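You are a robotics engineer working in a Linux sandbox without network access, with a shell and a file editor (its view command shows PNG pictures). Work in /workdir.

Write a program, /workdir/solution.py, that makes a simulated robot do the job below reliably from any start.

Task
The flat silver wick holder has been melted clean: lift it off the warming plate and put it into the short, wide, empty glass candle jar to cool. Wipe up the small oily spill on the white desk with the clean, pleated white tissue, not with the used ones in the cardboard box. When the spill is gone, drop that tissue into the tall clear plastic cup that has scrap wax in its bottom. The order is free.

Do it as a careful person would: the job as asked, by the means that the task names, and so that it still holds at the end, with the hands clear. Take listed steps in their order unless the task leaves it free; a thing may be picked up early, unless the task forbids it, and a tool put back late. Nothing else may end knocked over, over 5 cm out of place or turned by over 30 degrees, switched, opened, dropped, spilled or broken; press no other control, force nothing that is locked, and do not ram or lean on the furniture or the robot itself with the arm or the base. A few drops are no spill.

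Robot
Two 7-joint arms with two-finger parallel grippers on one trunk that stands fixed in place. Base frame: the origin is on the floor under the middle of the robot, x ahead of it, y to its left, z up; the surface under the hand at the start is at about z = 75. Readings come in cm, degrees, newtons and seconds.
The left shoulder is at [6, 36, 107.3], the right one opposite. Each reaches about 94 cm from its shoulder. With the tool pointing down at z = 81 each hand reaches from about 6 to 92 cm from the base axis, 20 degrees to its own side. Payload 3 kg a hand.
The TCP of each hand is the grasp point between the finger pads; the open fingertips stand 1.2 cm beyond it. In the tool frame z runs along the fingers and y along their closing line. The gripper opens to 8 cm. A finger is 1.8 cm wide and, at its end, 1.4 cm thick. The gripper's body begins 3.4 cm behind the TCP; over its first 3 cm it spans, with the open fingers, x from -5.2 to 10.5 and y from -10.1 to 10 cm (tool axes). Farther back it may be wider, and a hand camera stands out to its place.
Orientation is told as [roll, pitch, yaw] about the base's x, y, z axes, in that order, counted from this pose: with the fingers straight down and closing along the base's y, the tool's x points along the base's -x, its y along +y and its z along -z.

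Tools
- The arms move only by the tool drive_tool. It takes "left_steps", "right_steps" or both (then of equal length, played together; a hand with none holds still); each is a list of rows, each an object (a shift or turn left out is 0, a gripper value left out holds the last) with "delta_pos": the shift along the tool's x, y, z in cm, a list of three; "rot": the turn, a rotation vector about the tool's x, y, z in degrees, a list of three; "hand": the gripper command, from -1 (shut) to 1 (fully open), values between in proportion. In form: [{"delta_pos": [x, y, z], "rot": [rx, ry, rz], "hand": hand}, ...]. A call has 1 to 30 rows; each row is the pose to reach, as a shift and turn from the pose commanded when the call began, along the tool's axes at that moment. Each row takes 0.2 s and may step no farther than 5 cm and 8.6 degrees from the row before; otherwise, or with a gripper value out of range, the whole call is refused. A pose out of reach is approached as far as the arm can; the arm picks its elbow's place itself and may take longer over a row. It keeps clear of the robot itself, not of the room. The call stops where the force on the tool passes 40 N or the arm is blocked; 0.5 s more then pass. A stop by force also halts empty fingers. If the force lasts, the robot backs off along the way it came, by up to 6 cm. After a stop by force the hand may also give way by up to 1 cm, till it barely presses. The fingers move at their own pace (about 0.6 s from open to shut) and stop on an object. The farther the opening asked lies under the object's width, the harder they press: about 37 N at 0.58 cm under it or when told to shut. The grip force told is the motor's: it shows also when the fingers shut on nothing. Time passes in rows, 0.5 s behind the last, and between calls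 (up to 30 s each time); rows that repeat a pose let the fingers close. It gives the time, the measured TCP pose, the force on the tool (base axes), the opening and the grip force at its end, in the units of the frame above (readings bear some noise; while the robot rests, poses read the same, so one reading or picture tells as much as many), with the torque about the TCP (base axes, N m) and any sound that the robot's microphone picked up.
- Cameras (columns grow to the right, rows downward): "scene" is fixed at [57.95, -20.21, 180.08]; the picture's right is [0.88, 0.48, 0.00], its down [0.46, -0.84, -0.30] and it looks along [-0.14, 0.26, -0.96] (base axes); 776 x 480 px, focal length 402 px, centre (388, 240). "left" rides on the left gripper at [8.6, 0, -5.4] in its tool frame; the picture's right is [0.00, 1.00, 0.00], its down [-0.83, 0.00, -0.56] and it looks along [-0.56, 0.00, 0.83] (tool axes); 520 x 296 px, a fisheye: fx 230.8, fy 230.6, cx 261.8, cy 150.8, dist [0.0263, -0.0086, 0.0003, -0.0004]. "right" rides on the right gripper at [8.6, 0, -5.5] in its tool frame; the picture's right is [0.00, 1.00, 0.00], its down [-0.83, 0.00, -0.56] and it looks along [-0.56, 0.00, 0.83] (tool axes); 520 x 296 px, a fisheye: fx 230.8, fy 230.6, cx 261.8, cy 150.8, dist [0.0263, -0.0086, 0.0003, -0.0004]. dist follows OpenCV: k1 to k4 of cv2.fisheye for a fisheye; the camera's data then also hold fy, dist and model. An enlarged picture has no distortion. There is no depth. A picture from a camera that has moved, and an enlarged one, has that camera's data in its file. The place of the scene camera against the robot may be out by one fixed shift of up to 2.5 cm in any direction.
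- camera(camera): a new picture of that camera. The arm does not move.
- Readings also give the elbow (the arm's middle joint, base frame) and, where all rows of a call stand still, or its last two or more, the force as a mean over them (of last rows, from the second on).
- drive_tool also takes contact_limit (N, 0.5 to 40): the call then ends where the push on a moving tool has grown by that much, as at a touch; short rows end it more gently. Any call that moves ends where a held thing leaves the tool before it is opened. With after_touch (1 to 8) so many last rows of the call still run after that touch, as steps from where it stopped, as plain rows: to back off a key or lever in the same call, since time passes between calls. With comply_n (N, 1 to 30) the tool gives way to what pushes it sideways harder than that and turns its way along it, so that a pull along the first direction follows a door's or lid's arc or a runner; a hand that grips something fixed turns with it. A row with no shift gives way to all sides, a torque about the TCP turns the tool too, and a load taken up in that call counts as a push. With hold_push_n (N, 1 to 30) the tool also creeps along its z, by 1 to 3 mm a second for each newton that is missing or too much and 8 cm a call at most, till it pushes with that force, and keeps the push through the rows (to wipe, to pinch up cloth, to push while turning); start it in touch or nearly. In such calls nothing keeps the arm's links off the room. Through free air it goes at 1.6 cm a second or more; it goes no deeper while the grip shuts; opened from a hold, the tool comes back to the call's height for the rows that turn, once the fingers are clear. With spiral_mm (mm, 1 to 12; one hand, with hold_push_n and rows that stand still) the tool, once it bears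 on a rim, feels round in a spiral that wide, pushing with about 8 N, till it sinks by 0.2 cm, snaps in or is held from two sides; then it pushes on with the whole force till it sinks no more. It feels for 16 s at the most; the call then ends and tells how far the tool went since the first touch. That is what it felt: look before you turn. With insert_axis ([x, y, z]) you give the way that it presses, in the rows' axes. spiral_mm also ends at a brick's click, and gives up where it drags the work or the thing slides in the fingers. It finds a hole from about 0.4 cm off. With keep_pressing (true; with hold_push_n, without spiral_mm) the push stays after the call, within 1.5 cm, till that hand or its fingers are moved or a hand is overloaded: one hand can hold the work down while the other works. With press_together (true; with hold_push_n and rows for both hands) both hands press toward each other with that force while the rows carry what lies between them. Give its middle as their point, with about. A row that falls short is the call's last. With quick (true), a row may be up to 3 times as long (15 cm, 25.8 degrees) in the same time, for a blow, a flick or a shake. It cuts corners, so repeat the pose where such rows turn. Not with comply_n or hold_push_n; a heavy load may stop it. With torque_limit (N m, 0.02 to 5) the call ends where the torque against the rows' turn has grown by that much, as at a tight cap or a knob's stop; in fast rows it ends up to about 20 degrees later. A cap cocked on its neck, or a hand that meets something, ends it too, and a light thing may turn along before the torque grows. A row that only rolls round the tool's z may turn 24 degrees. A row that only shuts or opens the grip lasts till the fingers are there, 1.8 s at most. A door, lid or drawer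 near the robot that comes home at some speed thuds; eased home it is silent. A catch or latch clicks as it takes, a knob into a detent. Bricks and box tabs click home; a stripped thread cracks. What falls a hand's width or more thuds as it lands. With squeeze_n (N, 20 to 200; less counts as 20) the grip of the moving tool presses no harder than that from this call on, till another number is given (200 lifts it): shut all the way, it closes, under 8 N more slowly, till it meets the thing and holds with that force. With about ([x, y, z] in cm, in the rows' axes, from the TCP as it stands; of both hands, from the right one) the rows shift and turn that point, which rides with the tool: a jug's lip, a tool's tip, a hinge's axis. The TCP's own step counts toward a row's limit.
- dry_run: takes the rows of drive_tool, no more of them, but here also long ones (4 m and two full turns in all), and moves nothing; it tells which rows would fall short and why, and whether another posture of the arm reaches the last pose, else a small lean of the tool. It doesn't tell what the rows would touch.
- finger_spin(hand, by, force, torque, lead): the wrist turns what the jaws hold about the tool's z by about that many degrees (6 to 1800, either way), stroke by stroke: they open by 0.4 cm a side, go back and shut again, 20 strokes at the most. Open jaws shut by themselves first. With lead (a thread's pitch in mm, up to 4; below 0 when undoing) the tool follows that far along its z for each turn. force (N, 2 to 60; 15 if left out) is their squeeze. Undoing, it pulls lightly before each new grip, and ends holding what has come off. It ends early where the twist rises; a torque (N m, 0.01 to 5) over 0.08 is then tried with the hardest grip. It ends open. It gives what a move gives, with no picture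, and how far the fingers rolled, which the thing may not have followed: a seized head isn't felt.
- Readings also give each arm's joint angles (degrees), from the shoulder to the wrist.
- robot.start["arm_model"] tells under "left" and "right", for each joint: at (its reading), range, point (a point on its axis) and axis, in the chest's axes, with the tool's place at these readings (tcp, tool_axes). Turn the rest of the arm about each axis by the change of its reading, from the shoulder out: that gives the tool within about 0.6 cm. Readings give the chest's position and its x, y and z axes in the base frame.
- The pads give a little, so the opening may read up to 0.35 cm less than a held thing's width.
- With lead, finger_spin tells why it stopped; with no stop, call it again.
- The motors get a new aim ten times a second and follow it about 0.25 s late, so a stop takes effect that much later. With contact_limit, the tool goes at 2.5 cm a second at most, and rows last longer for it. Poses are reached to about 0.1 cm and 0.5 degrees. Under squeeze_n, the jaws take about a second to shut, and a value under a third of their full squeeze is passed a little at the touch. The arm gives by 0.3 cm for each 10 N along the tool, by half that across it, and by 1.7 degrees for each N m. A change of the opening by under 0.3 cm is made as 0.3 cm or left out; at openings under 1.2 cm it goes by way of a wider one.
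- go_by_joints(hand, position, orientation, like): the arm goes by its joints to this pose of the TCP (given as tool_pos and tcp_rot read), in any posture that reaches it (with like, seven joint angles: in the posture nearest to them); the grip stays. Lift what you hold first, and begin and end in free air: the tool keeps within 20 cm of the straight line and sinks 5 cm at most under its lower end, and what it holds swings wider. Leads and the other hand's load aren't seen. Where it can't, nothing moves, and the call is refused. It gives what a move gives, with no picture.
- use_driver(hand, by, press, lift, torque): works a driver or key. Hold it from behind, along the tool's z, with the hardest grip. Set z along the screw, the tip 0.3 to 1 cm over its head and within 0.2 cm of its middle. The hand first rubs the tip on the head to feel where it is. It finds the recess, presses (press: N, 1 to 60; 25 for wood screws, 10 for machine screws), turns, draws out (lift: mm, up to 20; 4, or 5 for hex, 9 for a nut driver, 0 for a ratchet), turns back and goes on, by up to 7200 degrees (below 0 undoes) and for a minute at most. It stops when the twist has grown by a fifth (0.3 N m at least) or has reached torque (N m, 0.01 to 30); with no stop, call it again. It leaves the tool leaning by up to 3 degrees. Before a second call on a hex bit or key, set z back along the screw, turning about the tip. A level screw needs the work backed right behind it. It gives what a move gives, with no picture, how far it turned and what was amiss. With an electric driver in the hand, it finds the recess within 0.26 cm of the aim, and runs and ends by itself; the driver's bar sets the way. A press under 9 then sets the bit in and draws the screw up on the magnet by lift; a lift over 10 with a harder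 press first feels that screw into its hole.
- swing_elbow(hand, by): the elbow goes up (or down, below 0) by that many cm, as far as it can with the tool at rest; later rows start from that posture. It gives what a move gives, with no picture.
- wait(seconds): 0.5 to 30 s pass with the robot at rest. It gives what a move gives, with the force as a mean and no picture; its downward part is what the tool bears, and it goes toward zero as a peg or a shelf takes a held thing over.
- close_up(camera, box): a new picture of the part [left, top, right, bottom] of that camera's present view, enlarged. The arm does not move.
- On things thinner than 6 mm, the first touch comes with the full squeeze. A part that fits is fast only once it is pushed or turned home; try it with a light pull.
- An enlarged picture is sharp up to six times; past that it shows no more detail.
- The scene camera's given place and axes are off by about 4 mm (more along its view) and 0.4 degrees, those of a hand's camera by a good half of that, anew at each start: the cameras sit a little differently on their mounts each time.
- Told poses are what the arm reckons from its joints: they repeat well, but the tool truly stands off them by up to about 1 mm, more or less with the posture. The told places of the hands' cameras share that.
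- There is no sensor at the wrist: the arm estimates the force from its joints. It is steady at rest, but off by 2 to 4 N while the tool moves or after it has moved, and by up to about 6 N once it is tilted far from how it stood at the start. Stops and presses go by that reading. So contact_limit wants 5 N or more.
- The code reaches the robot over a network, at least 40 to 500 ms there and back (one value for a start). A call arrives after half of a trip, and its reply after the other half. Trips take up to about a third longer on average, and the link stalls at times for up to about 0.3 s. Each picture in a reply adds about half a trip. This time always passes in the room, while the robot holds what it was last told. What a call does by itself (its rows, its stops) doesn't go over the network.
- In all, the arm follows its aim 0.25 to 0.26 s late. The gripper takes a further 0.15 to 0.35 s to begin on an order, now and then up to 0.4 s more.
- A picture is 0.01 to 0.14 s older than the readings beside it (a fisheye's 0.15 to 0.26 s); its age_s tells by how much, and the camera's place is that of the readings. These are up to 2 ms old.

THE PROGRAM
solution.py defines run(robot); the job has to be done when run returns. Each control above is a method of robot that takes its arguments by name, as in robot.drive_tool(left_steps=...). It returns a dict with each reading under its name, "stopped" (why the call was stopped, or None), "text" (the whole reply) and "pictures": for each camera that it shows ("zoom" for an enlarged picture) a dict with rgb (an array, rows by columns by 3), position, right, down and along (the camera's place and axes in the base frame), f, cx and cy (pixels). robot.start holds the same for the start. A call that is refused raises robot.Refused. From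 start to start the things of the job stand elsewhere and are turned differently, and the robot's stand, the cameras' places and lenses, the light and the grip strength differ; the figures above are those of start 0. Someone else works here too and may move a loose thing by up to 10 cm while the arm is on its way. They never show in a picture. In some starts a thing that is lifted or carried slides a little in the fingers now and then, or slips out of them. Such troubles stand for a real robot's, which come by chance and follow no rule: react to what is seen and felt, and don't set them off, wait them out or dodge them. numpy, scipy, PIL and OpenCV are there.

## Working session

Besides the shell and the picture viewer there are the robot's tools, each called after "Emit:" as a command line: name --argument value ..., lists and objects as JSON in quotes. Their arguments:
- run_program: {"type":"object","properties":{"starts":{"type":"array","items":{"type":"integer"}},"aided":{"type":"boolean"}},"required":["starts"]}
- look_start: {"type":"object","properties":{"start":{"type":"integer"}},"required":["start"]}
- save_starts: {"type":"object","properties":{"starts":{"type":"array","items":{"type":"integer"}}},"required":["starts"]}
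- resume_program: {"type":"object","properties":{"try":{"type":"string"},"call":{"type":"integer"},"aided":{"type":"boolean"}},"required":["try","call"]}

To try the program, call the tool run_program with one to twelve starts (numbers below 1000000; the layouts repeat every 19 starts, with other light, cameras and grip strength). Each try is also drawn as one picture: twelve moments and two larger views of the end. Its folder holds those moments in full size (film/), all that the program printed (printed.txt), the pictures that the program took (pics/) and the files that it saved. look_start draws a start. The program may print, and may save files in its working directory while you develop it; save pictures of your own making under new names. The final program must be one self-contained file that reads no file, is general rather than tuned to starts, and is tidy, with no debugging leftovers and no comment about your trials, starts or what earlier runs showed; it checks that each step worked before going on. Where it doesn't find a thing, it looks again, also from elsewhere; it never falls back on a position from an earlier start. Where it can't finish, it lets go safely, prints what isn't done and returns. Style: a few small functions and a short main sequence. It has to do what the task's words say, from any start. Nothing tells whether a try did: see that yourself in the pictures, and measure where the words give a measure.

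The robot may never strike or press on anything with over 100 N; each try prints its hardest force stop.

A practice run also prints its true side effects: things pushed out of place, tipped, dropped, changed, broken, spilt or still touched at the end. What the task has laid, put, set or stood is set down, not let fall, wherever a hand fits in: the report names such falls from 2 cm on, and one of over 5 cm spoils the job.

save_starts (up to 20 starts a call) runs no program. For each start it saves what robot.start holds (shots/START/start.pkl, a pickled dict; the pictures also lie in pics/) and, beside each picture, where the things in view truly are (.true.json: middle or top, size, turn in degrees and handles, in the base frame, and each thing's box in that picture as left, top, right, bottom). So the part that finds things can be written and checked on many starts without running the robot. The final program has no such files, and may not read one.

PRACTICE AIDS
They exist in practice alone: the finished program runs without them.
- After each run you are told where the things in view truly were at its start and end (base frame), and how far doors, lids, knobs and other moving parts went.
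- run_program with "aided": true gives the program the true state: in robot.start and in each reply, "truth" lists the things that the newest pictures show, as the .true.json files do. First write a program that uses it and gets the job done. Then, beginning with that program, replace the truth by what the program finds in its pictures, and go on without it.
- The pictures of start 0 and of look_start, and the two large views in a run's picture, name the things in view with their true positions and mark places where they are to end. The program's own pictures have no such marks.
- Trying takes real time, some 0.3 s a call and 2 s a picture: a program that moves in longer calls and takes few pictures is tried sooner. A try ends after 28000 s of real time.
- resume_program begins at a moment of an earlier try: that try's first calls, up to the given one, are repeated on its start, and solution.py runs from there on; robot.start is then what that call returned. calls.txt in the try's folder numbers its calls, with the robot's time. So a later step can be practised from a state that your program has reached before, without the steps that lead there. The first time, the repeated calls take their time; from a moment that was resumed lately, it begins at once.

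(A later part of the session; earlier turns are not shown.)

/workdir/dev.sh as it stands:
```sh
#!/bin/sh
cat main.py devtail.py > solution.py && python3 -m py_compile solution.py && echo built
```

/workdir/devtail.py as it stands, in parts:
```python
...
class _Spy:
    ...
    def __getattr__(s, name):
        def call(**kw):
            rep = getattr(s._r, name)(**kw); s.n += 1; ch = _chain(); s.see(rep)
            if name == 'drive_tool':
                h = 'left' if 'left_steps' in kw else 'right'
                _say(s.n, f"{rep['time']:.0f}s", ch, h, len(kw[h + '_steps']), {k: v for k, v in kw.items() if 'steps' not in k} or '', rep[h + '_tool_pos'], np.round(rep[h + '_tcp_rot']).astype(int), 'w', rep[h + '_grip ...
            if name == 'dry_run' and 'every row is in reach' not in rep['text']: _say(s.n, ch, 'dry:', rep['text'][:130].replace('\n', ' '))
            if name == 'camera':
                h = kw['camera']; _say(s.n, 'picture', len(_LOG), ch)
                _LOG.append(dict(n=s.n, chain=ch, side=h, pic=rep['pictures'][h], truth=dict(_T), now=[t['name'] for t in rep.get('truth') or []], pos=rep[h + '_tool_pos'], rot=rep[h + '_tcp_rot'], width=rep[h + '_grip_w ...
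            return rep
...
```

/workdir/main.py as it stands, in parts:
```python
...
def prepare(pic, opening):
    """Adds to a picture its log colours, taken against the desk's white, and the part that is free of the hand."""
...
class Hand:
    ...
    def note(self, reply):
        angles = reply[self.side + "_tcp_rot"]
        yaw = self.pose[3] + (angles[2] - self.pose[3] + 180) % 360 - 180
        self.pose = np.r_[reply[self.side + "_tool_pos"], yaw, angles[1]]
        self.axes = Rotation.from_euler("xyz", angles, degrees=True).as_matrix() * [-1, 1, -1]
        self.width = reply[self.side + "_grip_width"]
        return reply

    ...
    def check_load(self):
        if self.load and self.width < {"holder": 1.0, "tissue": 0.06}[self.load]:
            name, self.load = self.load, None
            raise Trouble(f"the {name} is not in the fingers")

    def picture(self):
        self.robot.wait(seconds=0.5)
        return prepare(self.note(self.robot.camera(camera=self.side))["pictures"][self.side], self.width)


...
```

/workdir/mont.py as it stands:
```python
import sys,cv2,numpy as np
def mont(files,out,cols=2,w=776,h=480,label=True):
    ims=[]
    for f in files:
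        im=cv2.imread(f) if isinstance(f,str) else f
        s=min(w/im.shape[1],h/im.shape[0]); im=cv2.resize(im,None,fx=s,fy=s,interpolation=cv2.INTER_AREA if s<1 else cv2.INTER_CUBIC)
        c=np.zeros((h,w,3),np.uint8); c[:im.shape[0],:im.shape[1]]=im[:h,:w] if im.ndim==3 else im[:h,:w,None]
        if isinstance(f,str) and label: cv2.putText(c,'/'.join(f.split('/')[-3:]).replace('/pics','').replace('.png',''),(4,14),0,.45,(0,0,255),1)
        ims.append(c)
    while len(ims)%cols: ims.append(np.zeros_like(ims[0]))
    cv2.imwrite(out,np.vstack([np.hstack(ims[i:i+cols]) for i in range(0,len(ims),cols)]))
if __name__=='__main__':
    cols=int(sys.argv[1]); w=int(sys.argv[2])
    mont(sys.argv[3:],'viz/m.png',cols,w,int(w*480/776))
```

Emit:
run_program --starts '[38,39,40]' --aided true

```text
start 38: the program crashed; ended at 3 s after 3 calls; force stops 0; side effects: none; picture: runs/011_start38/film.png
truly, at the start (base frame, cm): waxy wick holder middle [68.7, 14.8, 86.5], turned -87.0 degrees; empty candle jar middle [37.4, 27.8, 79.4], turned 67.0 degrees; tissue middle [63.9, -12.7, 75.5], its own corners [[56.7, -11.7, 75.0], [62.5, -19.8, 75.2], [71.1, -13.8, 75.4], [65.1, -5.5, 75.0]], 85% lying open; plastic cup middle [63.8, -26.2, 82.5], turned -7.0 degrees; warming plate dial middle [60.2, 17.5, 79.5], turned to 0.0 degrees (shut 0.0, open 210.0); warming plate middle [69.1, 20.1, 80.6], turned -82.0 degrees
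truly, at the end (base frame, cm): waxy wick holder middle [68.7, 14.8, 86.5], turned -87.0 degrees; empty candle jar middle [37.4, 27.8, 79.4], turned 67.0 degrees; tissue middle [63.9, -12.7, 75.5], its own corners [[56.7, -11.7, 75.0], [62.5, -19.8, 75.2], [71.1, -13.8, 75.4], [65.1, -5.5, 75.0]], 85% lying open; plastic cup middle [63.8, -26.2, 82.5], turned -7.0 degrees; warming plate dial middle [60.2, 17.5, 79.5], turned to 0.0 degrees (shut 0.0, open 210.0); warming plate middle [69.1, 20.1, 80.6], turned -82.0 degrees
truly, parts that move: warming plate dial turns from 0 (shut) to 210 (open) degrees: 0 at the start, 0 to 0 on the way, 0 at the end
Traceback (most recent call last):
  File "solution.py", line 729, in run
    try: _run(_Spy(robot))
         ~~~~^^^^^^^^^^^^^
  File "solution.py", line 663, in run
    cooled = job.attempt(job.cool_holder)
  File "solution.py", line 649, in attempt
    self.survey()
    ~~~~~~~~~~~^^
  File "solution.py", line 427, in survey
    pics.append(hand.picture())
                ~~~~~~~~~~~~^^
  File "solution.py", line 407, in picture
    return prepare(self.note(self.robot.camera(camera=self.side))["pictures"][self.side], self.width)
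                             ~~~~~~~~~~~~~~~~~^^^^^^^^^^^^^^^^^^
  File "solution.py", line 701, in call
    _LOG.append(dict(n=s.n, chain=ch, side=h, pic=rep['pictures'][h], truth=dict(_T), now=[t['name'] for t in rep.get('truth') or []], pos=rep[h + '_tool_pos'], rot=rep[h + '_tcp_rot'], width=rep[h + '_grip_width']))
                                                                                                                                           ~~~^^^^^^^^^^^^^^^^^
KeyError: 'left_tool_pos'

start 39: the program crashed; ended at 4 s after 3 calls; force stops 0; side effects: none; picture: runs/011_start39/film.png
truly, at the start (base frame, cm): waxy wick holder middle [66.0, 19.7, 86.6], turned 90.0 degrees; empty candle jar middle [31.1, 23.9, 79.4], turned -27.0 degrees; tissue middle [58.9, -12.7, 75.5], its own corners [[51.7, -11.7, 75.0], [57.5, -19.8, 75.2], [66.1, -13.8, 75.4], [60.1, -5.5, 75.0]], 85% lying open; plastic cup middle [63.5, -26.1, 82.5], turned -79.0 degrees; warming plate middle [64.1, 20.1, 80.6], turned -82.0 degrees; front box flap middle [87.1, 3.1, 97.4], turned to 181.1 degrees (shut 0.0, open 200.0); warming plate dial middle [55.2, 17.5, 79.5], turned to 0.0 degrees (shut 0.0, open 210.0); left box flap middle [99.4, 19.0, 98.8], turned to 158.1 degrees (shut 0.0, open 200.0); warming plate switch middle [66.8, 5.5, 80.6], turned to -0.0 degrees (shut 0.0, open 24.0); used tissue middle [92.8, 2.9, 95.9], its own corners [[90.9, 3.3, 98.5], [91.5, 1.3, 97.9], [96.2, -0.5, 94.3], [92.9, 7.4, 95.4]], 90% lying open; gold spoon middle [97.3, 34.3, 92.6], turned -27.0 degrees; pressed bale of shredded paper middle [95.7, 8.8, 90.4], turned -88.0 degrees; melting pot middle [98.2, 32.3, 91.5], turned -74.0 degrees; used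 tissue middle [100.3, 7.9, 95.1], its own corners [[95.4, 9.9, 95.0], [94.8, 3.0, 93.8], [108.0, 5.7, 95.0], [105.1, 14.8, 95.2]], 100% lying open; flower plaque middle [97.5, 30.9, 85.9], turned -89.0 degrees; tare key middle [86.8, 22.9, 76.8], slid to -0.0 (shut 0.0, open 0.2)
truly, at the end (base frame, cm): waxy wick holder middle [66.0, 19.7, 86.6], turned 90.0 degrees; empty candle jar middle [31.1, 23.9, 79.4], turned -27.0 degrees; tissue middle [58.9, -12.7, 75.5], its own corners [[51.7, -11.7, 75.0], [57.5, -19.8, 75.2], [66.1, -13.8, 75.4], [60.1, -5.5, 75.0]], 85% lying open; plastic cup middle [63.5, -26.1, 82.5], turned -79.0 degrees; warming plate dial middle [55.2, 17.5, 79.5], turned to 0.0 degrees (shut 0.0, open 210.0); warming plate middle [64.1, 20.1, 80.6], turned -82.0 degrees; warming plate switch middle [66.8, 5.5, 80.6], turned to -0.0 degrees (shut 0.0, open 24.0)
truly, parts that move: front box flap turns from 0 (shut) to 200 (open) degrees: 181.1 at the start, 181.1 to 181.1 on the way, 181.1 at the end; warming plate dial turns from 0 (shut) to 210 (open) degrees: 0 at the start, 0 to 0 on the way, 0 at the end; left box flap turns from 0 (shut) to 200 (open) degrees: 158.1 at the start, 158.1 to 158.1 on the way, 158.1 at the end; warming plate switch turns from 0 (shut) to 24 (open) degrees: -0 at the start, -0 to -0 on the way, -0 at the end; tare key slides from 0 (shut) to 2 (open) mm: -0 at the start, -0 to -0 on the way, -0 at the end
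Traceback (most recent call last):
  File "solution.py", line 729, in run
    try: _run(_Spy(robot))
         ~~~~^^^^^^^^^^^^^
  File "solution.py", line 663, in run
    cooled = job.attempt(job.cool_holder)
  File "solution.py", line 649, in attempt
    self.survey()
    ~~~~~~~~~~~^^
  File "solution.py", line 427, in survey
    pics.append(hand.picture())
                ~~~~~~~~~~~~^^
  File "solution.py", line 407, in picture
    return prepare(self.note(self.robot.camera(camera=self.side))["pictures"][self.side], self.width)
                             ~~~~~~~~~~~~~~~~~^^^^^^^^^^^^^^^^^^
  File "solution.py", line 701, in call
    _LOG.append(dict(n=s.n, chain=ch, side=h, pic=rep['pictures'][h], truth=dict(_T), now=[t['name'] for t in rep.get('truth') or []], pos=rep[h + '_tool_pos'], rot=rep[h + '_tcp_rot'], width=rep[h + '_grip_width']))
                                                                                                                                           ~~~^^^^^^^^^^^^^^^^^
KeyError: 'left_tool_pos'

start 40: the program crashed; ended at 3 s after 3 calls; force stops 0; side effects: none; picture: runs/011_start40/film.png
truly, at the start (base frame, cm): waxy wick holder middle [55.7, 35.3, 86.6], turned -81.0 degrees; empty candle jar middle [40.8, 39.5, 79.4], turned 175.0 degrees; tissue middle [53.9, -2.7, 75.5], its own corners [[46.7, -1.7, 75.0], [52.5, -9.8, 75.2], [61.1, -3.8, 75.4], [55.1, 4.5, 75.0]], 85% lying open; plastic cup middle [77.5, -8.0, 82.5], turned -84.0 degrees; front box flap middle [82.1, 13.1, 97.4], turned to 181.1 degrees (shut 0.0, open 200.0); right box flap middle [95.5, -0.9, 100.2], turned to 136.1 degrees (shut 0.0, open 200.0); used tissue middle [87.8, 12.9, 95.9], its own corners [[85.9, 13.3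, 98.5], [86.5, 11.3, 97.9], [91.2, 9.5, 94.3], [87.9, 17.5, 95.4]], 90% lying open; warming plate switch middle [61.8, 15.5, 80.6], turned to -0.0 degrees (shut 0.0, open 24.0); soft wad of shredded paper middle [91.3, 7.9, 89.8]; warming plate middle [59.1, 30.1, 80.6], turned -82.0 degrees
truly, at the end (base frame, cm): waxy wick holder middle [55.7, 35.3, 86.6], turned -81.0 degrees; empty candle jar middle [40.8, 39.5, 79.4], turned 175.0 degrees; tissue middle [53.9, -2.7, 75.5], its own corners [[46.7, -1.7, 75.0], [52.5, -9.8, 75.2], [61.1, -3.8, 75.4], [55.1, 4.5, 75.0]], 85% lying open; plastic cup middle [77.5, -8.0, 82.5], turned -84.0 degrees; warming plate dial middle [50.2, 27.5, 79.5], turned to 0.0 degrees (shut 0.0, open 210.0); front box flap middle [82.1, 13.1, 97.4], turned to 181.1 degrees (shut 0.0, open 200.0); warming plate middle [59.1, 30.1, 80.6], turned -82.0 degrees; warming plate switch middle [61.8, 15.5, 80.6], turned to -0.0 degrees (shut 0.0, open 24.0); right box flap middle [95.5, -0.9, 100.2], turned to 136.1 degrees (shut 0.0, open 200.0); used tissue middle [87.8, 12.9, 95.9], its own corners [[85.9, 13.3, 98.5], [86.5, 11.3, 97.9], [91.2, 9.5, 94.3], [87.9, 17.5, 95.4]], 90% lying open; soft wad of shredded paper middle [91.3, 7.9, 89.8]
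truly, parts that move: front box flap turns from 0 (shut) to 200 (open) degrees: 181.1 at the start, 181.1 to 181.1 on the way, 181.1 at the end; right box flap turns from 0 (shut) to 200 (open) degrees: 136.1 at the start, 136.1 to 136.1 on the way, 136.1 at the end; warming plate switch turns from 0 (shut) to 24 (open) degrees: -0 at the start, -0 to -0 on the way, -0 at the end; warming plate dial turns from 0 (shut) to 210 (open) degrees: 0 at the start, 0 to 0 on the way, 0 at the end
Traceback (most recent call last):
  File "solution.py", line 729, in run
    try: _run(_Spy(robot))
         ~~~~^^^^^^^^^^^^^
  File "solution.py", line 663, in run
    cooled = job.attempt(job.cool_holder)
  File "solution.py", line 649, in attempt
    self.survey()
    ~~~~~~~~~~~^^
  File "solution.py", line 427, in survey
    pics.append(hand.picture())
                ~~~~~~~~~~~~^^
  File "solution.py", line 407, in picture
    return prepare(self.note(self.robot.camera(camera=self.side))["pictures"][self.side], self.width)
                             ~~~~~~~~~~~~~~~~~^^^^^^^^^^^^^^^^^^
  File "solution.py", line 701, in call
    _LOG.append(dict(n=s.n, chain=ch, side=h, pic=rep['pictures'][h], truth=dict(_T), now=[t['name'] for t in rep.get('truth') or []], pos=rep[h + '_tool_pos'], rot=rep[h + '_tcp_rot'], width=rep[h + '_grip_width']))
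                                                                                                                                           ~~~^^^^^^^^^^^^^^^^^
KeyError: 'left_tool_pos'
```

```bash
cd /workdir && python3 - <<'E'
s=open('main.py').read()
s=s.replace('''        self.robot.wait(seconds=0.5)
        return prepare(self.note(self.robot.camera(camera=self.side))["pictures"][self.side], self.width)''','''        self.note(self.robot.wait(seconds=0.5))
        self.check_load()
        return prepare(self.robot.camera(camera=self.side)["pictures"][self.side], self.width)''')
open('main.py','w').write(s)
s=open('devtail.py').read()
s=s.replace("            if name == 'drive_tool':\n","            if 'left_tool_pos' in rep: s.last = rep\n            if name == 'drive_tool':\n")
s=s.replace("pos=rep[h + '_tool_pos'], rot=rep[h + '_tcp_rot'], width=rep[h + '_grip_width']))","pos=s.last[h + '_tool_pos'], rot=s.last[h + '_tcp_rot'], width=s.last[h + '_grip_width']))")
open('devtail.py','w').write(s)
E
./dev.sh
```

```text
built
```

Emit:
run_program --starts '[38]' --aided true

```text
start 38: the program ran to its end; ended at 340 s after 203 calls; force stops 0; side effects: none; picture: runs/012_start38/film.png
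truly, at the start (base frame, cm): waxy wick holder middle [68.7, 14.8, 86.5], turned -87.0 degrees; empty candle jar middle [37.4, 27.8, 79.4], turned 67.0 degrees; tissue middle [63.9, -12.7, 75.5], its own corners [[56.7, -11.7, 75.0], [62.5, -19.8, 75.2], [71.1, -13.8, 75.4], [65.1, -5.5, 75.0]], 85% lying open; plastic cup middle [63.8, -26.2, 82.5], turned -7.0 degrees; warming plate dial middle [60.2, 17.5, 79.5], turned to 0.0 degrees (shut 0.0, open 210.0); warming plate middle [69.1, 20.1, 80.6], turned -82.0 degrees
truly, at the end (base frame, cm): waxy wick holder middle [37.5, 28.4, 80.0], turned -89.0 degrees; empty candle jar middle [37.5, 28.2, 79.4], turned 66.0 degrees; tissue middle [64.0, -26.1, 78.4], its own corners [[61.4, -27.9, 79.9], [65.6, -24.0, 78.5], [66.9, -26.4, 81.3], [64.8, -27.4, 79.2]], 17% lying open; plastic cup middle [63.8, -26.2, 82.5], turned -7.0 degrees; heat gun switch middle [65.8, 54.0, 80.3], turned to -0.0 degrees (shut 0.0, open 24.0); heat gun cord middle [69.9, 75.1, 94.7]; heat gun middle [65.0, 50.2, 77.4], turned -103.0 degrees
truly, parts that move: warming plate dial turns from 0 (shut) to 210 (open) degrees: 0 at the start, 0 to 0 on the way, 0 at the end; warming plate switch turns from 0 (shut) to 24 (open) degrees: -0 at the start, -0 to -0 on the way, -0 at the end; front box flap turns from 0 (shut) to 200 (open) degrees: 181.1 at the start, 181.1 to 181.1 on the way, 181.1 at the end; heat gun switch turns from 0 (shut) to 24 (open) degrees: -0 at the start, -0 to -0 on the way, -0 at the end; left box flap turns from 0 (shut) to 200 (open) degrees: 158.1 at the start, 158.1 to 158.1 on the way, 158.1 at the end; right box flap turns from 0 (shut) to 200 (open) degrees: 136.1 at the start, 136.1 to 136.1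 on the way, 136.1 at the end; tare key slides from 0 (shut) to 2 (open) mm: -0 at the start, -0 to -0 on the way, -0 at the end
Trying again: the tissue keeps moving
Trying again: the tissue keeps moving
Trying again: the tissue keeps moving
Trying again: the tissue keeps moving
```

```bash
cd /workdir && cut -c1-190 runs/012_start38/log.txt | grep -v survey | sed 's/cool_holder\///; s/wipe_spill\///; s/bin_tissue\///' | head -120
```

```text
    match plate (68.8,20.6) a99 s0.59 z0.0 err 0.6
    match box (92.0,3.4) a3 s0.58 z0.0 err 0.3
    match jar (37.5,28.2) a0 s0.58 z0.0 err 0.5
    match cup (63.8,-26.0) a0 s0.60 z0.0 err 0.2
    find_tissue tissue (63.8,-12.2) a37 s0.49 z75.0 err 0.5
    find_spill  (47.3,-17.5) a0 s0.14 z75.0 
25 37s travel right 9  [45.09, -48.01, 114.96] [0 0 0] w 8.0 0.1 F [ 2  0 -2]  
27 39s seek/look/travel left 8  [41.38, 27.16, 98.79] [  0  34 -15] w 8.0 0.2 F [ 1 -1  3]  
29 picture 8 seek/look
    match jar (37.3,27.9) a0 s0.52 z0.0 err 0.1
    match cup (64.0,-26.0) a0 s0.00 z0.0 err 0.3
    match jar (37.2,27.9) a0 s0.54 z0.0 err 0.2
30 pick_holder/seek/look/choose dry: left hand would fall short: row 2 (row 2: the arm is stretched; short by 3.0 cm and 0.0 degrees; no clear posture reaches the last
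31 pick_holder/seek/look/choose dry: left hand would fall short: row 2 (row 2: the arm is stretched; short by 0.9 cm and 1.0 degrees; no clear posture reaches the last
32 pick_holder/seek/look/choose dry: left hand would fall short: row 2 (row 2: the arm is stretched; short by 1.2 cm and 1.0 degrees; no clear posture reaches the last
34 45s pick_holder/seek/look/travel left 9  [69.81, 16.72, 101.93] [  0  34 -75] w 8.0 0.1 F [ 0 -2  1]  
36 picture 9 pick_holder/seek/look
    match jar (37.6,27.9) a0 s0.41 z0.0 err 0.3
    match cup (51.8,-26.0) a0 s0.00 z0.0 err 12.1
    find_holder holder (68.6,15.2) a93 s0.33 z86.2 err 0.4
37 50s pick_holder left 1  [69.82, 16.67, 101.86] [  0  34 -75] w 4.99 0.0 F [ 0 -2  1]  
39 52s pick_holder/close_in/travel left 2  [68.73, 12.38, 96.73] [  0  35 -88] w 4.99 0.0 F [ 0 -2  3]  
41 picture 10 pick_holder/close_in
    match jar (37.8,27.9) a0 s0.49 z0.0 err 0.4
    match cup (51.8,-26.0) a0 s0.00 z0.0 err 12.1
    find_holder holder (68.7,15.1) a93 s0.40 z86.2 err 0.3
42 57s pick_holder/close_in left 4  [68.89, 12.42, 90.14] [  0  35 -87] w 4.99 0.1 F [-1 -2  2]  
44 picture 11 pick_holder/close_in
    match jar (37.6,27.9) a0 s0.15 z0.0 err 0.3
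    match cup (51.8,-26.0) a0 s0.00 z0.0 err 12.1
    find_holder holder (68.6,15.2) a93 s0.32 z86.2 err 0.4
45 62s pick_holder/close_in left 1  [68.81, 12.39, 90.19] [  0  35 -87] w 4.99 0.1 F [-1 -2  1]  
46 63s pick_holder/touch_down left 3 {'contact_limit': 6} [68.72, 12.49, 88.73] [  0  35 -87] w 4.99 0.2 F [-1 -3  2]  
47 66s pick_holder/touch_down left 15 {'contact_limit': 6} [68.74, 12.42, 87.71] [  0  35 -87] w 4.99 0.1 F [0 0 3] stopped in row 10 (left hand): the force on the tool changed b
48 67s pick_holder left 1  [68.76, 12.42, 87.82] [  0  35 -87] w 4.99 0.0 F [1 0 1]  
49 69s pick_holder left 1 {'squeeze_n': 30} [68.76, 12.42, 87.83] [  0  35 -87] w 1.83 27.0 F [1 0 2]  
      moved waxy wick holder [68.7, 14.8, 86.5] -> [68.6, 14.9, 90.5] -87.0 2
50 71s pick_holder left 4  [68.7, 12.53, 91.77] [  0  35 -87] w 1.83 27.4 F [1 1 2]  
52 picture 12 pick_holder
    see_held_holder  [ 4.58 -0.03  6.87] 10 
      moved waxy wick holder [68.6, 14.9, 90.5] -> [37.8, 28.2, 92.5] -90.0 69
54 78s place_holder/close_in/travel left 17  [37.77, 28.65, 95.14] [  0 -35 -90] w 1.83 27.2 F [0 1 1]  
56 picture 13 place_holder/close_in
    match jar (37.6,27.8) a0 s0.21 z0.0 err 0.2
    match cup (63.0,-25.6) a0 s0.29 z0.0 err 1.0
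    match jar (37.5,27.8) a0 s0.25 z0.0 err 0.1
57 81s place_holder/close_in left 1  [37.54, 28.65, 95.11] [  0 -35 -90] w 1.83 27.7 F [ 0  1 -1]  
59 picture 14 place_holder
    see_held_holder  [5.4  0.07 5.77] 0 
      moved waxy wick holder [37.6, 28.2, 92.5] -> [37.5, 28.3, 83.2] -91.0 69
60 89s place_holder/touch_down left 19 {'contact_limit': 6} [37.52, 28.7, 85.86] [  0 -35 -90] w 1.83 26.6 F [1 1 1]  
      moved waxy wick holder [37.5, 28.3, 83.2] -> [37.5, 28.3, 80.7] -90.0 68
61 93s place_holder/touch_down left 20 {'contact_limit': 6} [37.49, 28.66, 83.4] [  0 -35 -90] w 1.83 27.4 F [ 0  0 -1] stopped in row 19 (left hand): the force on the tool chang
      moved waxy wick holder [37.5, 28.3, 80.7] -> [37.5, 28.3, 80.0] -90.0 50
      moved empty candle jar [37.4, 27.8, 79.4] -> [37.6, 28.2, 79.4] 66.0 0
62 95s place_holder left 1  [37.59, 28.63, 83.74] [  0 -35 -90] w 3.2 0.0 F [ 2 -3  9]  
63 97s place_holder left 7  [37.49, 29.73, 89.33] [  0 -35 -90] w 3.43 0.1 F [ 1  0 -2]  
65 101s look/travel left 14  [36.41, 23.88, 94.73] [   0   34 -105] w 3.43 0.0 F [0 1 1]  
67 picture 15 look
    match jar (37.5,28.4) a0 s0.51 z0.0 err 0.2
    match cup (51.8,-26.0) a0 s0.00 z0.0 err 12.1
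68 107s travel left 17  [44.94, 48.01, 115.07] [0 0 0] w 3.43 0.1 F [ 0 -1  0]  
70 110s pick_tissue/seek/look/travel right 11  [67.81, -12.34, 97.49] [ 0 34  0] w 8.0 0.1 F [ 2  0 -1]  
72 picture 16 pick_tissue/seek/look
    match jar (44.1,18.4) a0 s0.11 z0.0 err 11.8
    match cup (63.8,-25.8) a0 s0.48 z0.0 err 0.4
    find_tissue tissue (63.8,-12.8) a35 s0.34 z75.0 err 0.2
73 114s pick_tissue right 1  [67.81, -12.35, 97.54] [ 0 34  0] w 6.01 0.1 F [ 2  0 -1]  
75 117s pick_tissue/close_in/travel right 12  [63.73, -12.73, 88.27] [  0   0 -60] w 6.01 0.0 F [ 1  1 -1]  
77 picture 17 pick_tissue/close_in
    match jar (25.5,28.4) a0 s0.00 z0.0 err 12.0
    match cup (62.5,-23.2) a0 s0.12 z0.0 err 3.2
    find_tissue tissue (65.0,-11.5) a36 s0.25 z75.0 err 1.6
79 124s pick_tissue/close_in/travel right 18  [64.97, -11.46, 88.24] [ 0  0 35] w 6.01 0.1 F [1 0 1]  
81 picture 18 pick_tissue/close_in
    match jar (46.1,25.0) a0 s0.01 z0.0 err 9.2
    match cup (63.5,-16.2) a0 s0.11 z0.0 err 10.0
    find_tissue tissue (63.8,-13.0) a32 s0.42 z75.0 err 0.3
83 131s pick_tissue/close_in/travel right 18  [63.73, -12.97, 88.29] [  0   0 -60] w 6.01 0.0 F [ 1 -1  0]  
85 picture 19 pick_tissue/close_in
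    match jar (25.5,28.4) a0 s0.00 z0.0 err 12.0
    match cup (62.8,-23.4) a0 s0.13 z0.0 err 3.0
    find_tissue tissue (65.0,-11.5) a36 s0.25 z75.0 err 1.6
!!! Trying again: the tissue keeps moving
86 134s travel left 1  [45.01, 47.93, 115.04] [0 0 0] w 3.43 0.1 F [ 1  0 -2]  
88 136s pick_tissue/seek/look/travel right 7  [65.84, -15.94, 97.7] [  0  34 -60] w 6.01 0.1 F [ 0  0 -2]  
90 picture 20 pick_tissue/seek/look
    match jar (25.5,28.4) a0 s0.00 z0.0 err 12.0
    match cup (64.2,-25.6) a0 s0.13 z0.0 err 0.7
    find_tissue tissue (64.0,-13.0) a35 s0.34 z75.0 err 0.3
91 139s pick_tissue right 1  [65.83, -15.94, 97.68] [  0  34 -60] w 6.01 0.1 F [ 0  0 -2]  
93 142s pick_tissue/close_in/travel right 7  [63.97, -12.97, 88.19] [  0   0 -60] w 6.01 0.1 F [ 0  0 -1]  
95 picture 21 pick_tissue/close_in
    match jar (25.5,28.4) a0 s0.00 z0.0 err 12.0
    match cup (62.8,-23.4) a0 s0.12 z0.0 err 3.0
    find_tissue tissue (65.0,-11.5) a36 s0.26 z75.0 err 1.6
97 149s pick_tissue/close_in/travel right 18  [65.0, -11.44, 88.14] [ 0  0 35] w 6.01 0.1 F [ 0  0 -1]  
99 picture 22 pick_tissue/close_in
    match jar (47.5,24.0) a0 s0.01 z0.0 err 10.8
    match cup (63.4,-16.0) a0 s0.10 z0.0 err 10.2
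    find_tissue tissue (63.8,-13.0) a32 s0.42 z75.0 err 0.3
101 156s pick_tissue/close_in/travel right 18  [63.79, -13.11, 88.19] [  0   0 -60] w 6.01 0.0 F [1 1 0]  
103 picture 23 pick_tissue/close_in
    match jar (25.5,28.4) a0 s0.00 z0.0 err 12.0
    match cup (63.0,-23.6) a0 s0.13 z0.0 err 2.7
    find_tissue tissue (65.0,-11.5) a36 s0.26 z75.0 err 1.6
!!! Trying again: the tissue keeps moving
104 159s travel left 1  [44.92, 48.01, 115.05] [0 0 0] w 3.43 0.0 F [0 0 0]  
106 162s pick_tissue/seek/look/travel right 7  [65.78, -15.78, 97.74] [  0  34 -60] w 6.01 0.1 F [2 2 0]  
108 picture 24 pick_tissue/seek/look
    match jar (25.5,28.4) a0 s0.00 z0.0 err 12.0
    match cup (64.0,-25.6) a0 s0.13 z0.0 err 0.6
    find_tissue tissue (64.0,-13.0) a36 s0.33 z75.0 err 0.3
109 164s pick_tissue right 1  [65.79, -15.77, 97.75] [  0  34 -60] w 6.01 0.0 F [2 2 0]  
111 168s pick_tissue/close_in/travel right 7  [64.01, -13.06, 88.15] [  0   0 -60] w 6.01 0.1 F [ 1  0 -2]  
113 picture 25 pick_tissue/close_in
    match jar (25.5,28.4) a0 s0.00 z0.0 err 12.0
    match cup (62.5,-23.2) a0 s0.12 z0.0 err 3.2
    find_tissue tissue (65.0,-11.5) a36 s0.26 z75.0 err 1.6
115 174s pick_tissue/close_in/travel right 18  [65.05, -11.45, 88.23] [ 0  0 35] w 6.01 0.1 F [ 2 -1  0]  
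```

View /workdir/runs/012_start38/film.png

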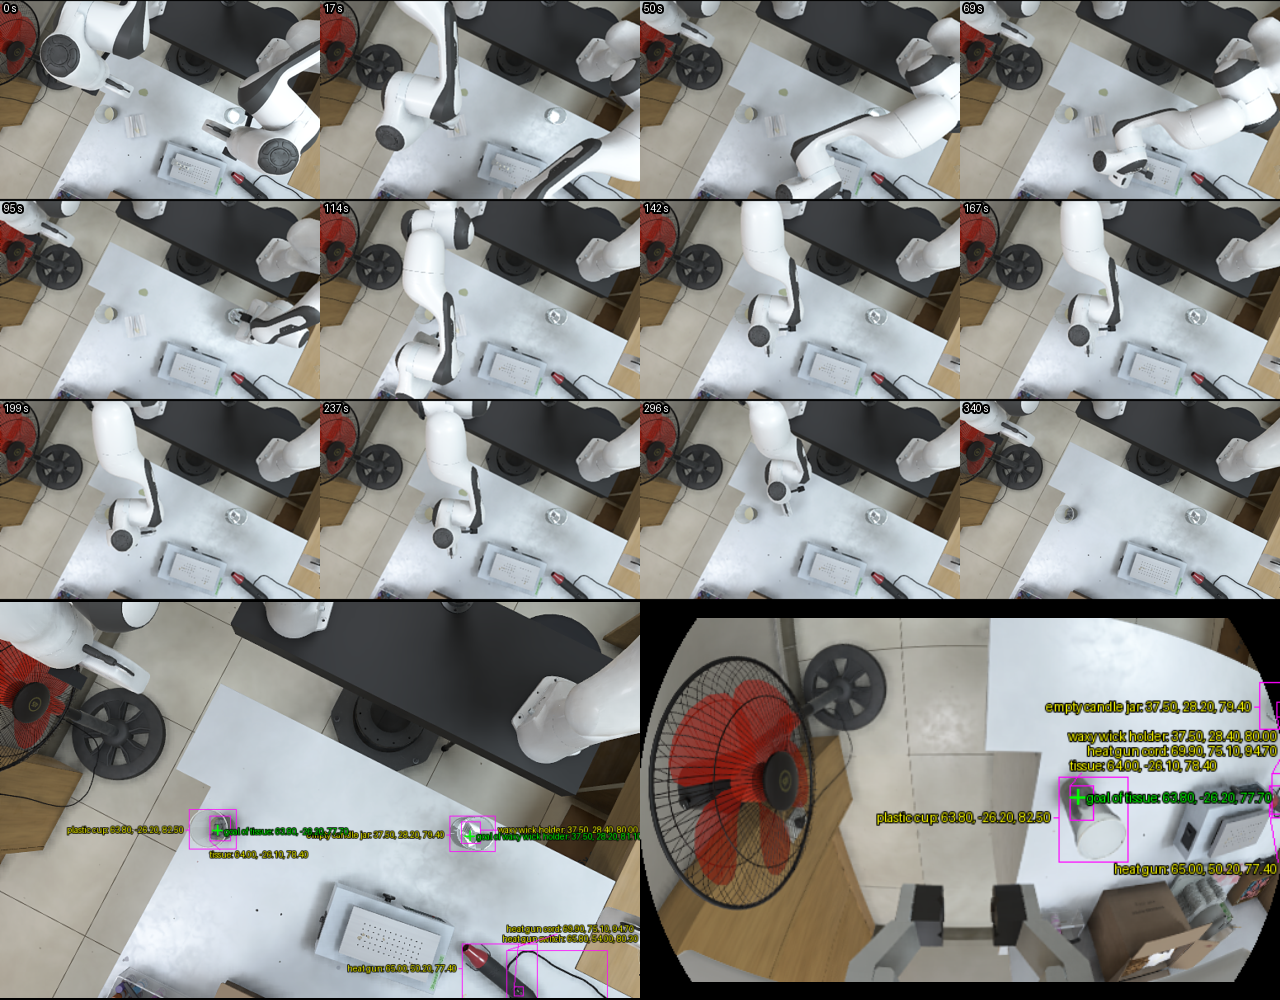

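```bash
cd /workdir && cat > lg.sh <<'E'
#!/bin/sh
# lg.sh run  -> compact log
grep -v survey $1/log.txt | grep -Ev 'match (jar|cup) .* s0\.[01]' | sed 's/cool_holder\///; s/wipe_spill\///; s/bin_tissue\///; s/the force on the tool changed.*/TOUCH/; s/{.contact_limit.: 6}/CL/' | cut -c1-170
E
chmod +x lg.sh; ./lg.sh runs/012_start38 | tail -62
cat > show.py <<'E'
import sys,pickle,cv2,numpy as np
from mont import mont
L=pickle.load(open(sys.argv[1]+'/log.pkl','rb')); ims=[]
for k in eval('np.r_['+sys.argv[2]+']'):
    e=L[k]; im=e['pic']['rgb'][...,::-1].copy(); cv2.putText(im,f"{k} {e['chain'][-40:]}",(4,14),0,.5,(0,0,255),1); ims.append(im)
mont(ims,'viz/m.png',3,520,296)
E
python3 show.py runs/012_start38 '6,7,15,17,18,-7:0'
```

```text
159 241s look/travel right 15  [51.15, -23.95, 94.2] [  0  10 -60] w 0.2 10.3 F [ 1 -1  0]  
161 picture 35 look
    match cup (64.0,-26.4) a0 s0.22 z0.0 err 0.3
    oily_cells  1523 cells at 47.2-17.1j 
      moved tissue [50.5, -23.7, 93.2] -> [43.0, -9.9, 81.2] None None
163 249s wipe/travel right 14  [43.61, -10.0, 82.2] [  0   0 -60] w 0.2 10.8 F [ 1 -1 -3]  
      moved tissue [43.0, -9.9, 81.2] -> [43.1, -9.9, 77.1] None None
164 252s wipe/touch_down right 9 CL [43.78, -10.05, 78.0] [  0   0 -60] w 0.2 10.5 F [ 1  0 -2]  
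      moved tissue [43.1, -9.9, 77.1] -> [43.2, -9.9, 75.8] None None
165 255s wipe/touch_down right 21 CL [43.87, -9.98, 76.35] [  0   0 -60] w 0.2 11.2 F [1 1 0] stopped in row 14 (right hand): TOUCH
      moved tissue [43.2, -9.9, 75.8] -> [46.4, -12.5, 75.8] None None
166 261s wipe right 24 {'hold_push_n': 5} [47.17, -12.12, 76.32] [  0   0 -60] w 0.2 10.8 F [-1 -1  5]  
      moved tissue [46.4, -12.5, 75.8] -> [43.7, -14.2, 75.6] None None
167 266s wipe right 24 {'hold_push_n': 5} [43.77, -14.04, 76.33] [  0   0 -60] w 0.2 11.4 F [-1 -2  6]  
      moved tissue [43.7, -14.2, 75.6] -> [44.5, -13.9, 75.5] None None
168 271s wipe right 19 {'hold_push_n': 5} [44.72, -13.63, 76.33] [  0   0 -60] w 0.2 10.2 F [ 0 -3  5]  
      moved tissue [44.5, -13.9, 75.5] -> [44.6, -13.7, 82.6] None None
169 274s wipe right 8  [44.58, -13.56, 84.09] [  0   0 -60] w 0.2 10.4 F [ 2  0 -1]  
      moved tissue [44.6, -13.7, 82.6] -> [51.0, -23.9, 92.8] None None
171 277s look/travel right 13  [51.15, -23.99, 94.26] [  0  10 -60] w 0.2 10.8 F [ 0 -1 -3]  
173 picture 36 look
    match cup (64.2,-26.2) a0 s0.23 z0.0 err 0.4
    oily_cells  640 cells at 48.9-18.6j 
      moved tissue [51.0, -23.9, 92.8] -> [43.8, -13.5, 80.7] None None
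175 284s wipe/travel right 13  [43.77, -13.43, 82.23] [  0   0 -45] w 0.2 10.6 F [-1 -2 -1]  
      moved tissue [43.8, -13.5, 80.7] -> [43.8, -13.6, 76.6] None None
176 287s wipe/touch_down right 9 CL [43.83, -13.49, 77.98] [  0   0 -45] w 0.2 10.8 F [ 0  0 -3]  
      moved tissue [43.8, -13.6, 76.6] -> [43.8, -13.5, 75.5] None None
177 290s wipe/touch_down right 20 CL [43.88, -13.47, 76.35] [  0   0 -45] w 0.2 10.5 F [1 2 0] stopped in row 13 (right hand): TOUCH
      moved tissue [43.8, -13.5, 75.5] -> [48.4, -16.1, 75.5] None None
178 296s wipe right 24 {'hold_push_n': 5} [48.78, -16.04, 76.35] [  0   0 -45] w 0.2 10.5 F [-1  1  4]  
      moved tissue [48.4, -16.1, 75.5] -> [48.8, -19.9, 75.4] None None
179 302s wipe right 24 {'hold_push_n': 5} [49.04, -19.83, 76.34] [  0   0 -45] w 0.2 10.2 F [-1  2  5]  
      moved tissue [48.8, -19.9, 75.4] -> [50.7, -21.8, 75.4] None None
180 303s wipe right 3 {'hold_push_n': 5} [51.0, -21.8, 76.34] [  0   0 -45] w 0.2 10.8 F [ 0 -1  7]  
      moved tissue [50.7, -21.8, 75.4] -> [50.9, -21.9, 82.5] None None
181 305s wipe right 8  [50.98, -21.89, 84.08] [  0   0 -45] w 0.2 10.5 F [ 1 -1  0]  
      moved tissue [50.9, -21.9, 82.5] -> [50.9, -23.8, 92.6] None None
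183 309s look/travel right 12  [51.12, -24.05, 94.22] [  0  10 -60] w 0.2 10.7 F [ 2 -2 -2]  
185 picture 37 look
    match cup (64.2,-26.2) a0 s0.23 z0.0 err 0.4
    oily_cells  0 cells 
      moved tissue [50.9, -23.8, 92.6] -> [63.7, -25.8, 98.0] None None
187 315s close_in/travel right 16  [63.78, -25.84, 99.67] [ 0  0 14] w 0.2 10.8 F [ 0 -1 -1]  
189 picture 38 close_in
    match cup (63.8,-26.0) a0 s0.40 z0.0 err 0.2
    match cup (63.4,-26.2) a0 s0.44 z0.0 err 0.4
      moved tissue [63.7, -25.8, 98.0] -> [63.2, -26.2, 98.0] None None
190 318s close_in right 1  [63.3, -26.21, 99.67] [ 0  0 15] w 0.2 10.7 F [2 0 0]  
      moved tissue [63.2, -26.2, 98.0] -> [63.3, -26.0, 86.2] None None
191 323s bin_tissue right 24 CL [63.37, -26.18, 87.71] [ 0  0 15] w 0.2 10.4 F [ 0  1 -2]  
      moved tissue [63.3, -26.0, 86.2] -> [63.3, -26.1, 87.1] None None
192 325s bin_tissue right 3  [63.28, -26.2, 88.84] [ 0  0 15] w 0.2 10.8 F [ 1 -1 -2]  
      moved tissue [63.3, -26.1, 87.1] -> [64.0, -26.1, 78.4] None None
193 326s bin_tissue right 1  [63.29, -26.2, 88.84] [ 0  0 15] w 1.79 0.0 F [ 1  0 -2]  
195 330s bin_tissue right 8  [63.36, -26.24, 99.63] [ 0  0 15] w 1.79 0.0 F [ 1  2 -2]  
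197 picture 39 bin_tissue
199 334s look/travel right 6  [67.52, -26.21, 98.74] [ 0 34  0] w 1.79 0.2 F [ 1  2 -2]  
201 picture 40 look
    match cup (63.8,-26.2) a0 s0.49 z0.0 err 0.0
202 337s withdraw/travel left 1  [45.06, 48.01, 115.05] [0 0 0] w 3.43 0.1 F [ 0 -1  2]  
203 340s withdraw/travel right 8  [44.87, -48.03, 114.83] [0 0 0] w 1.79 0.1 F [ 2 -1 -2]  
```

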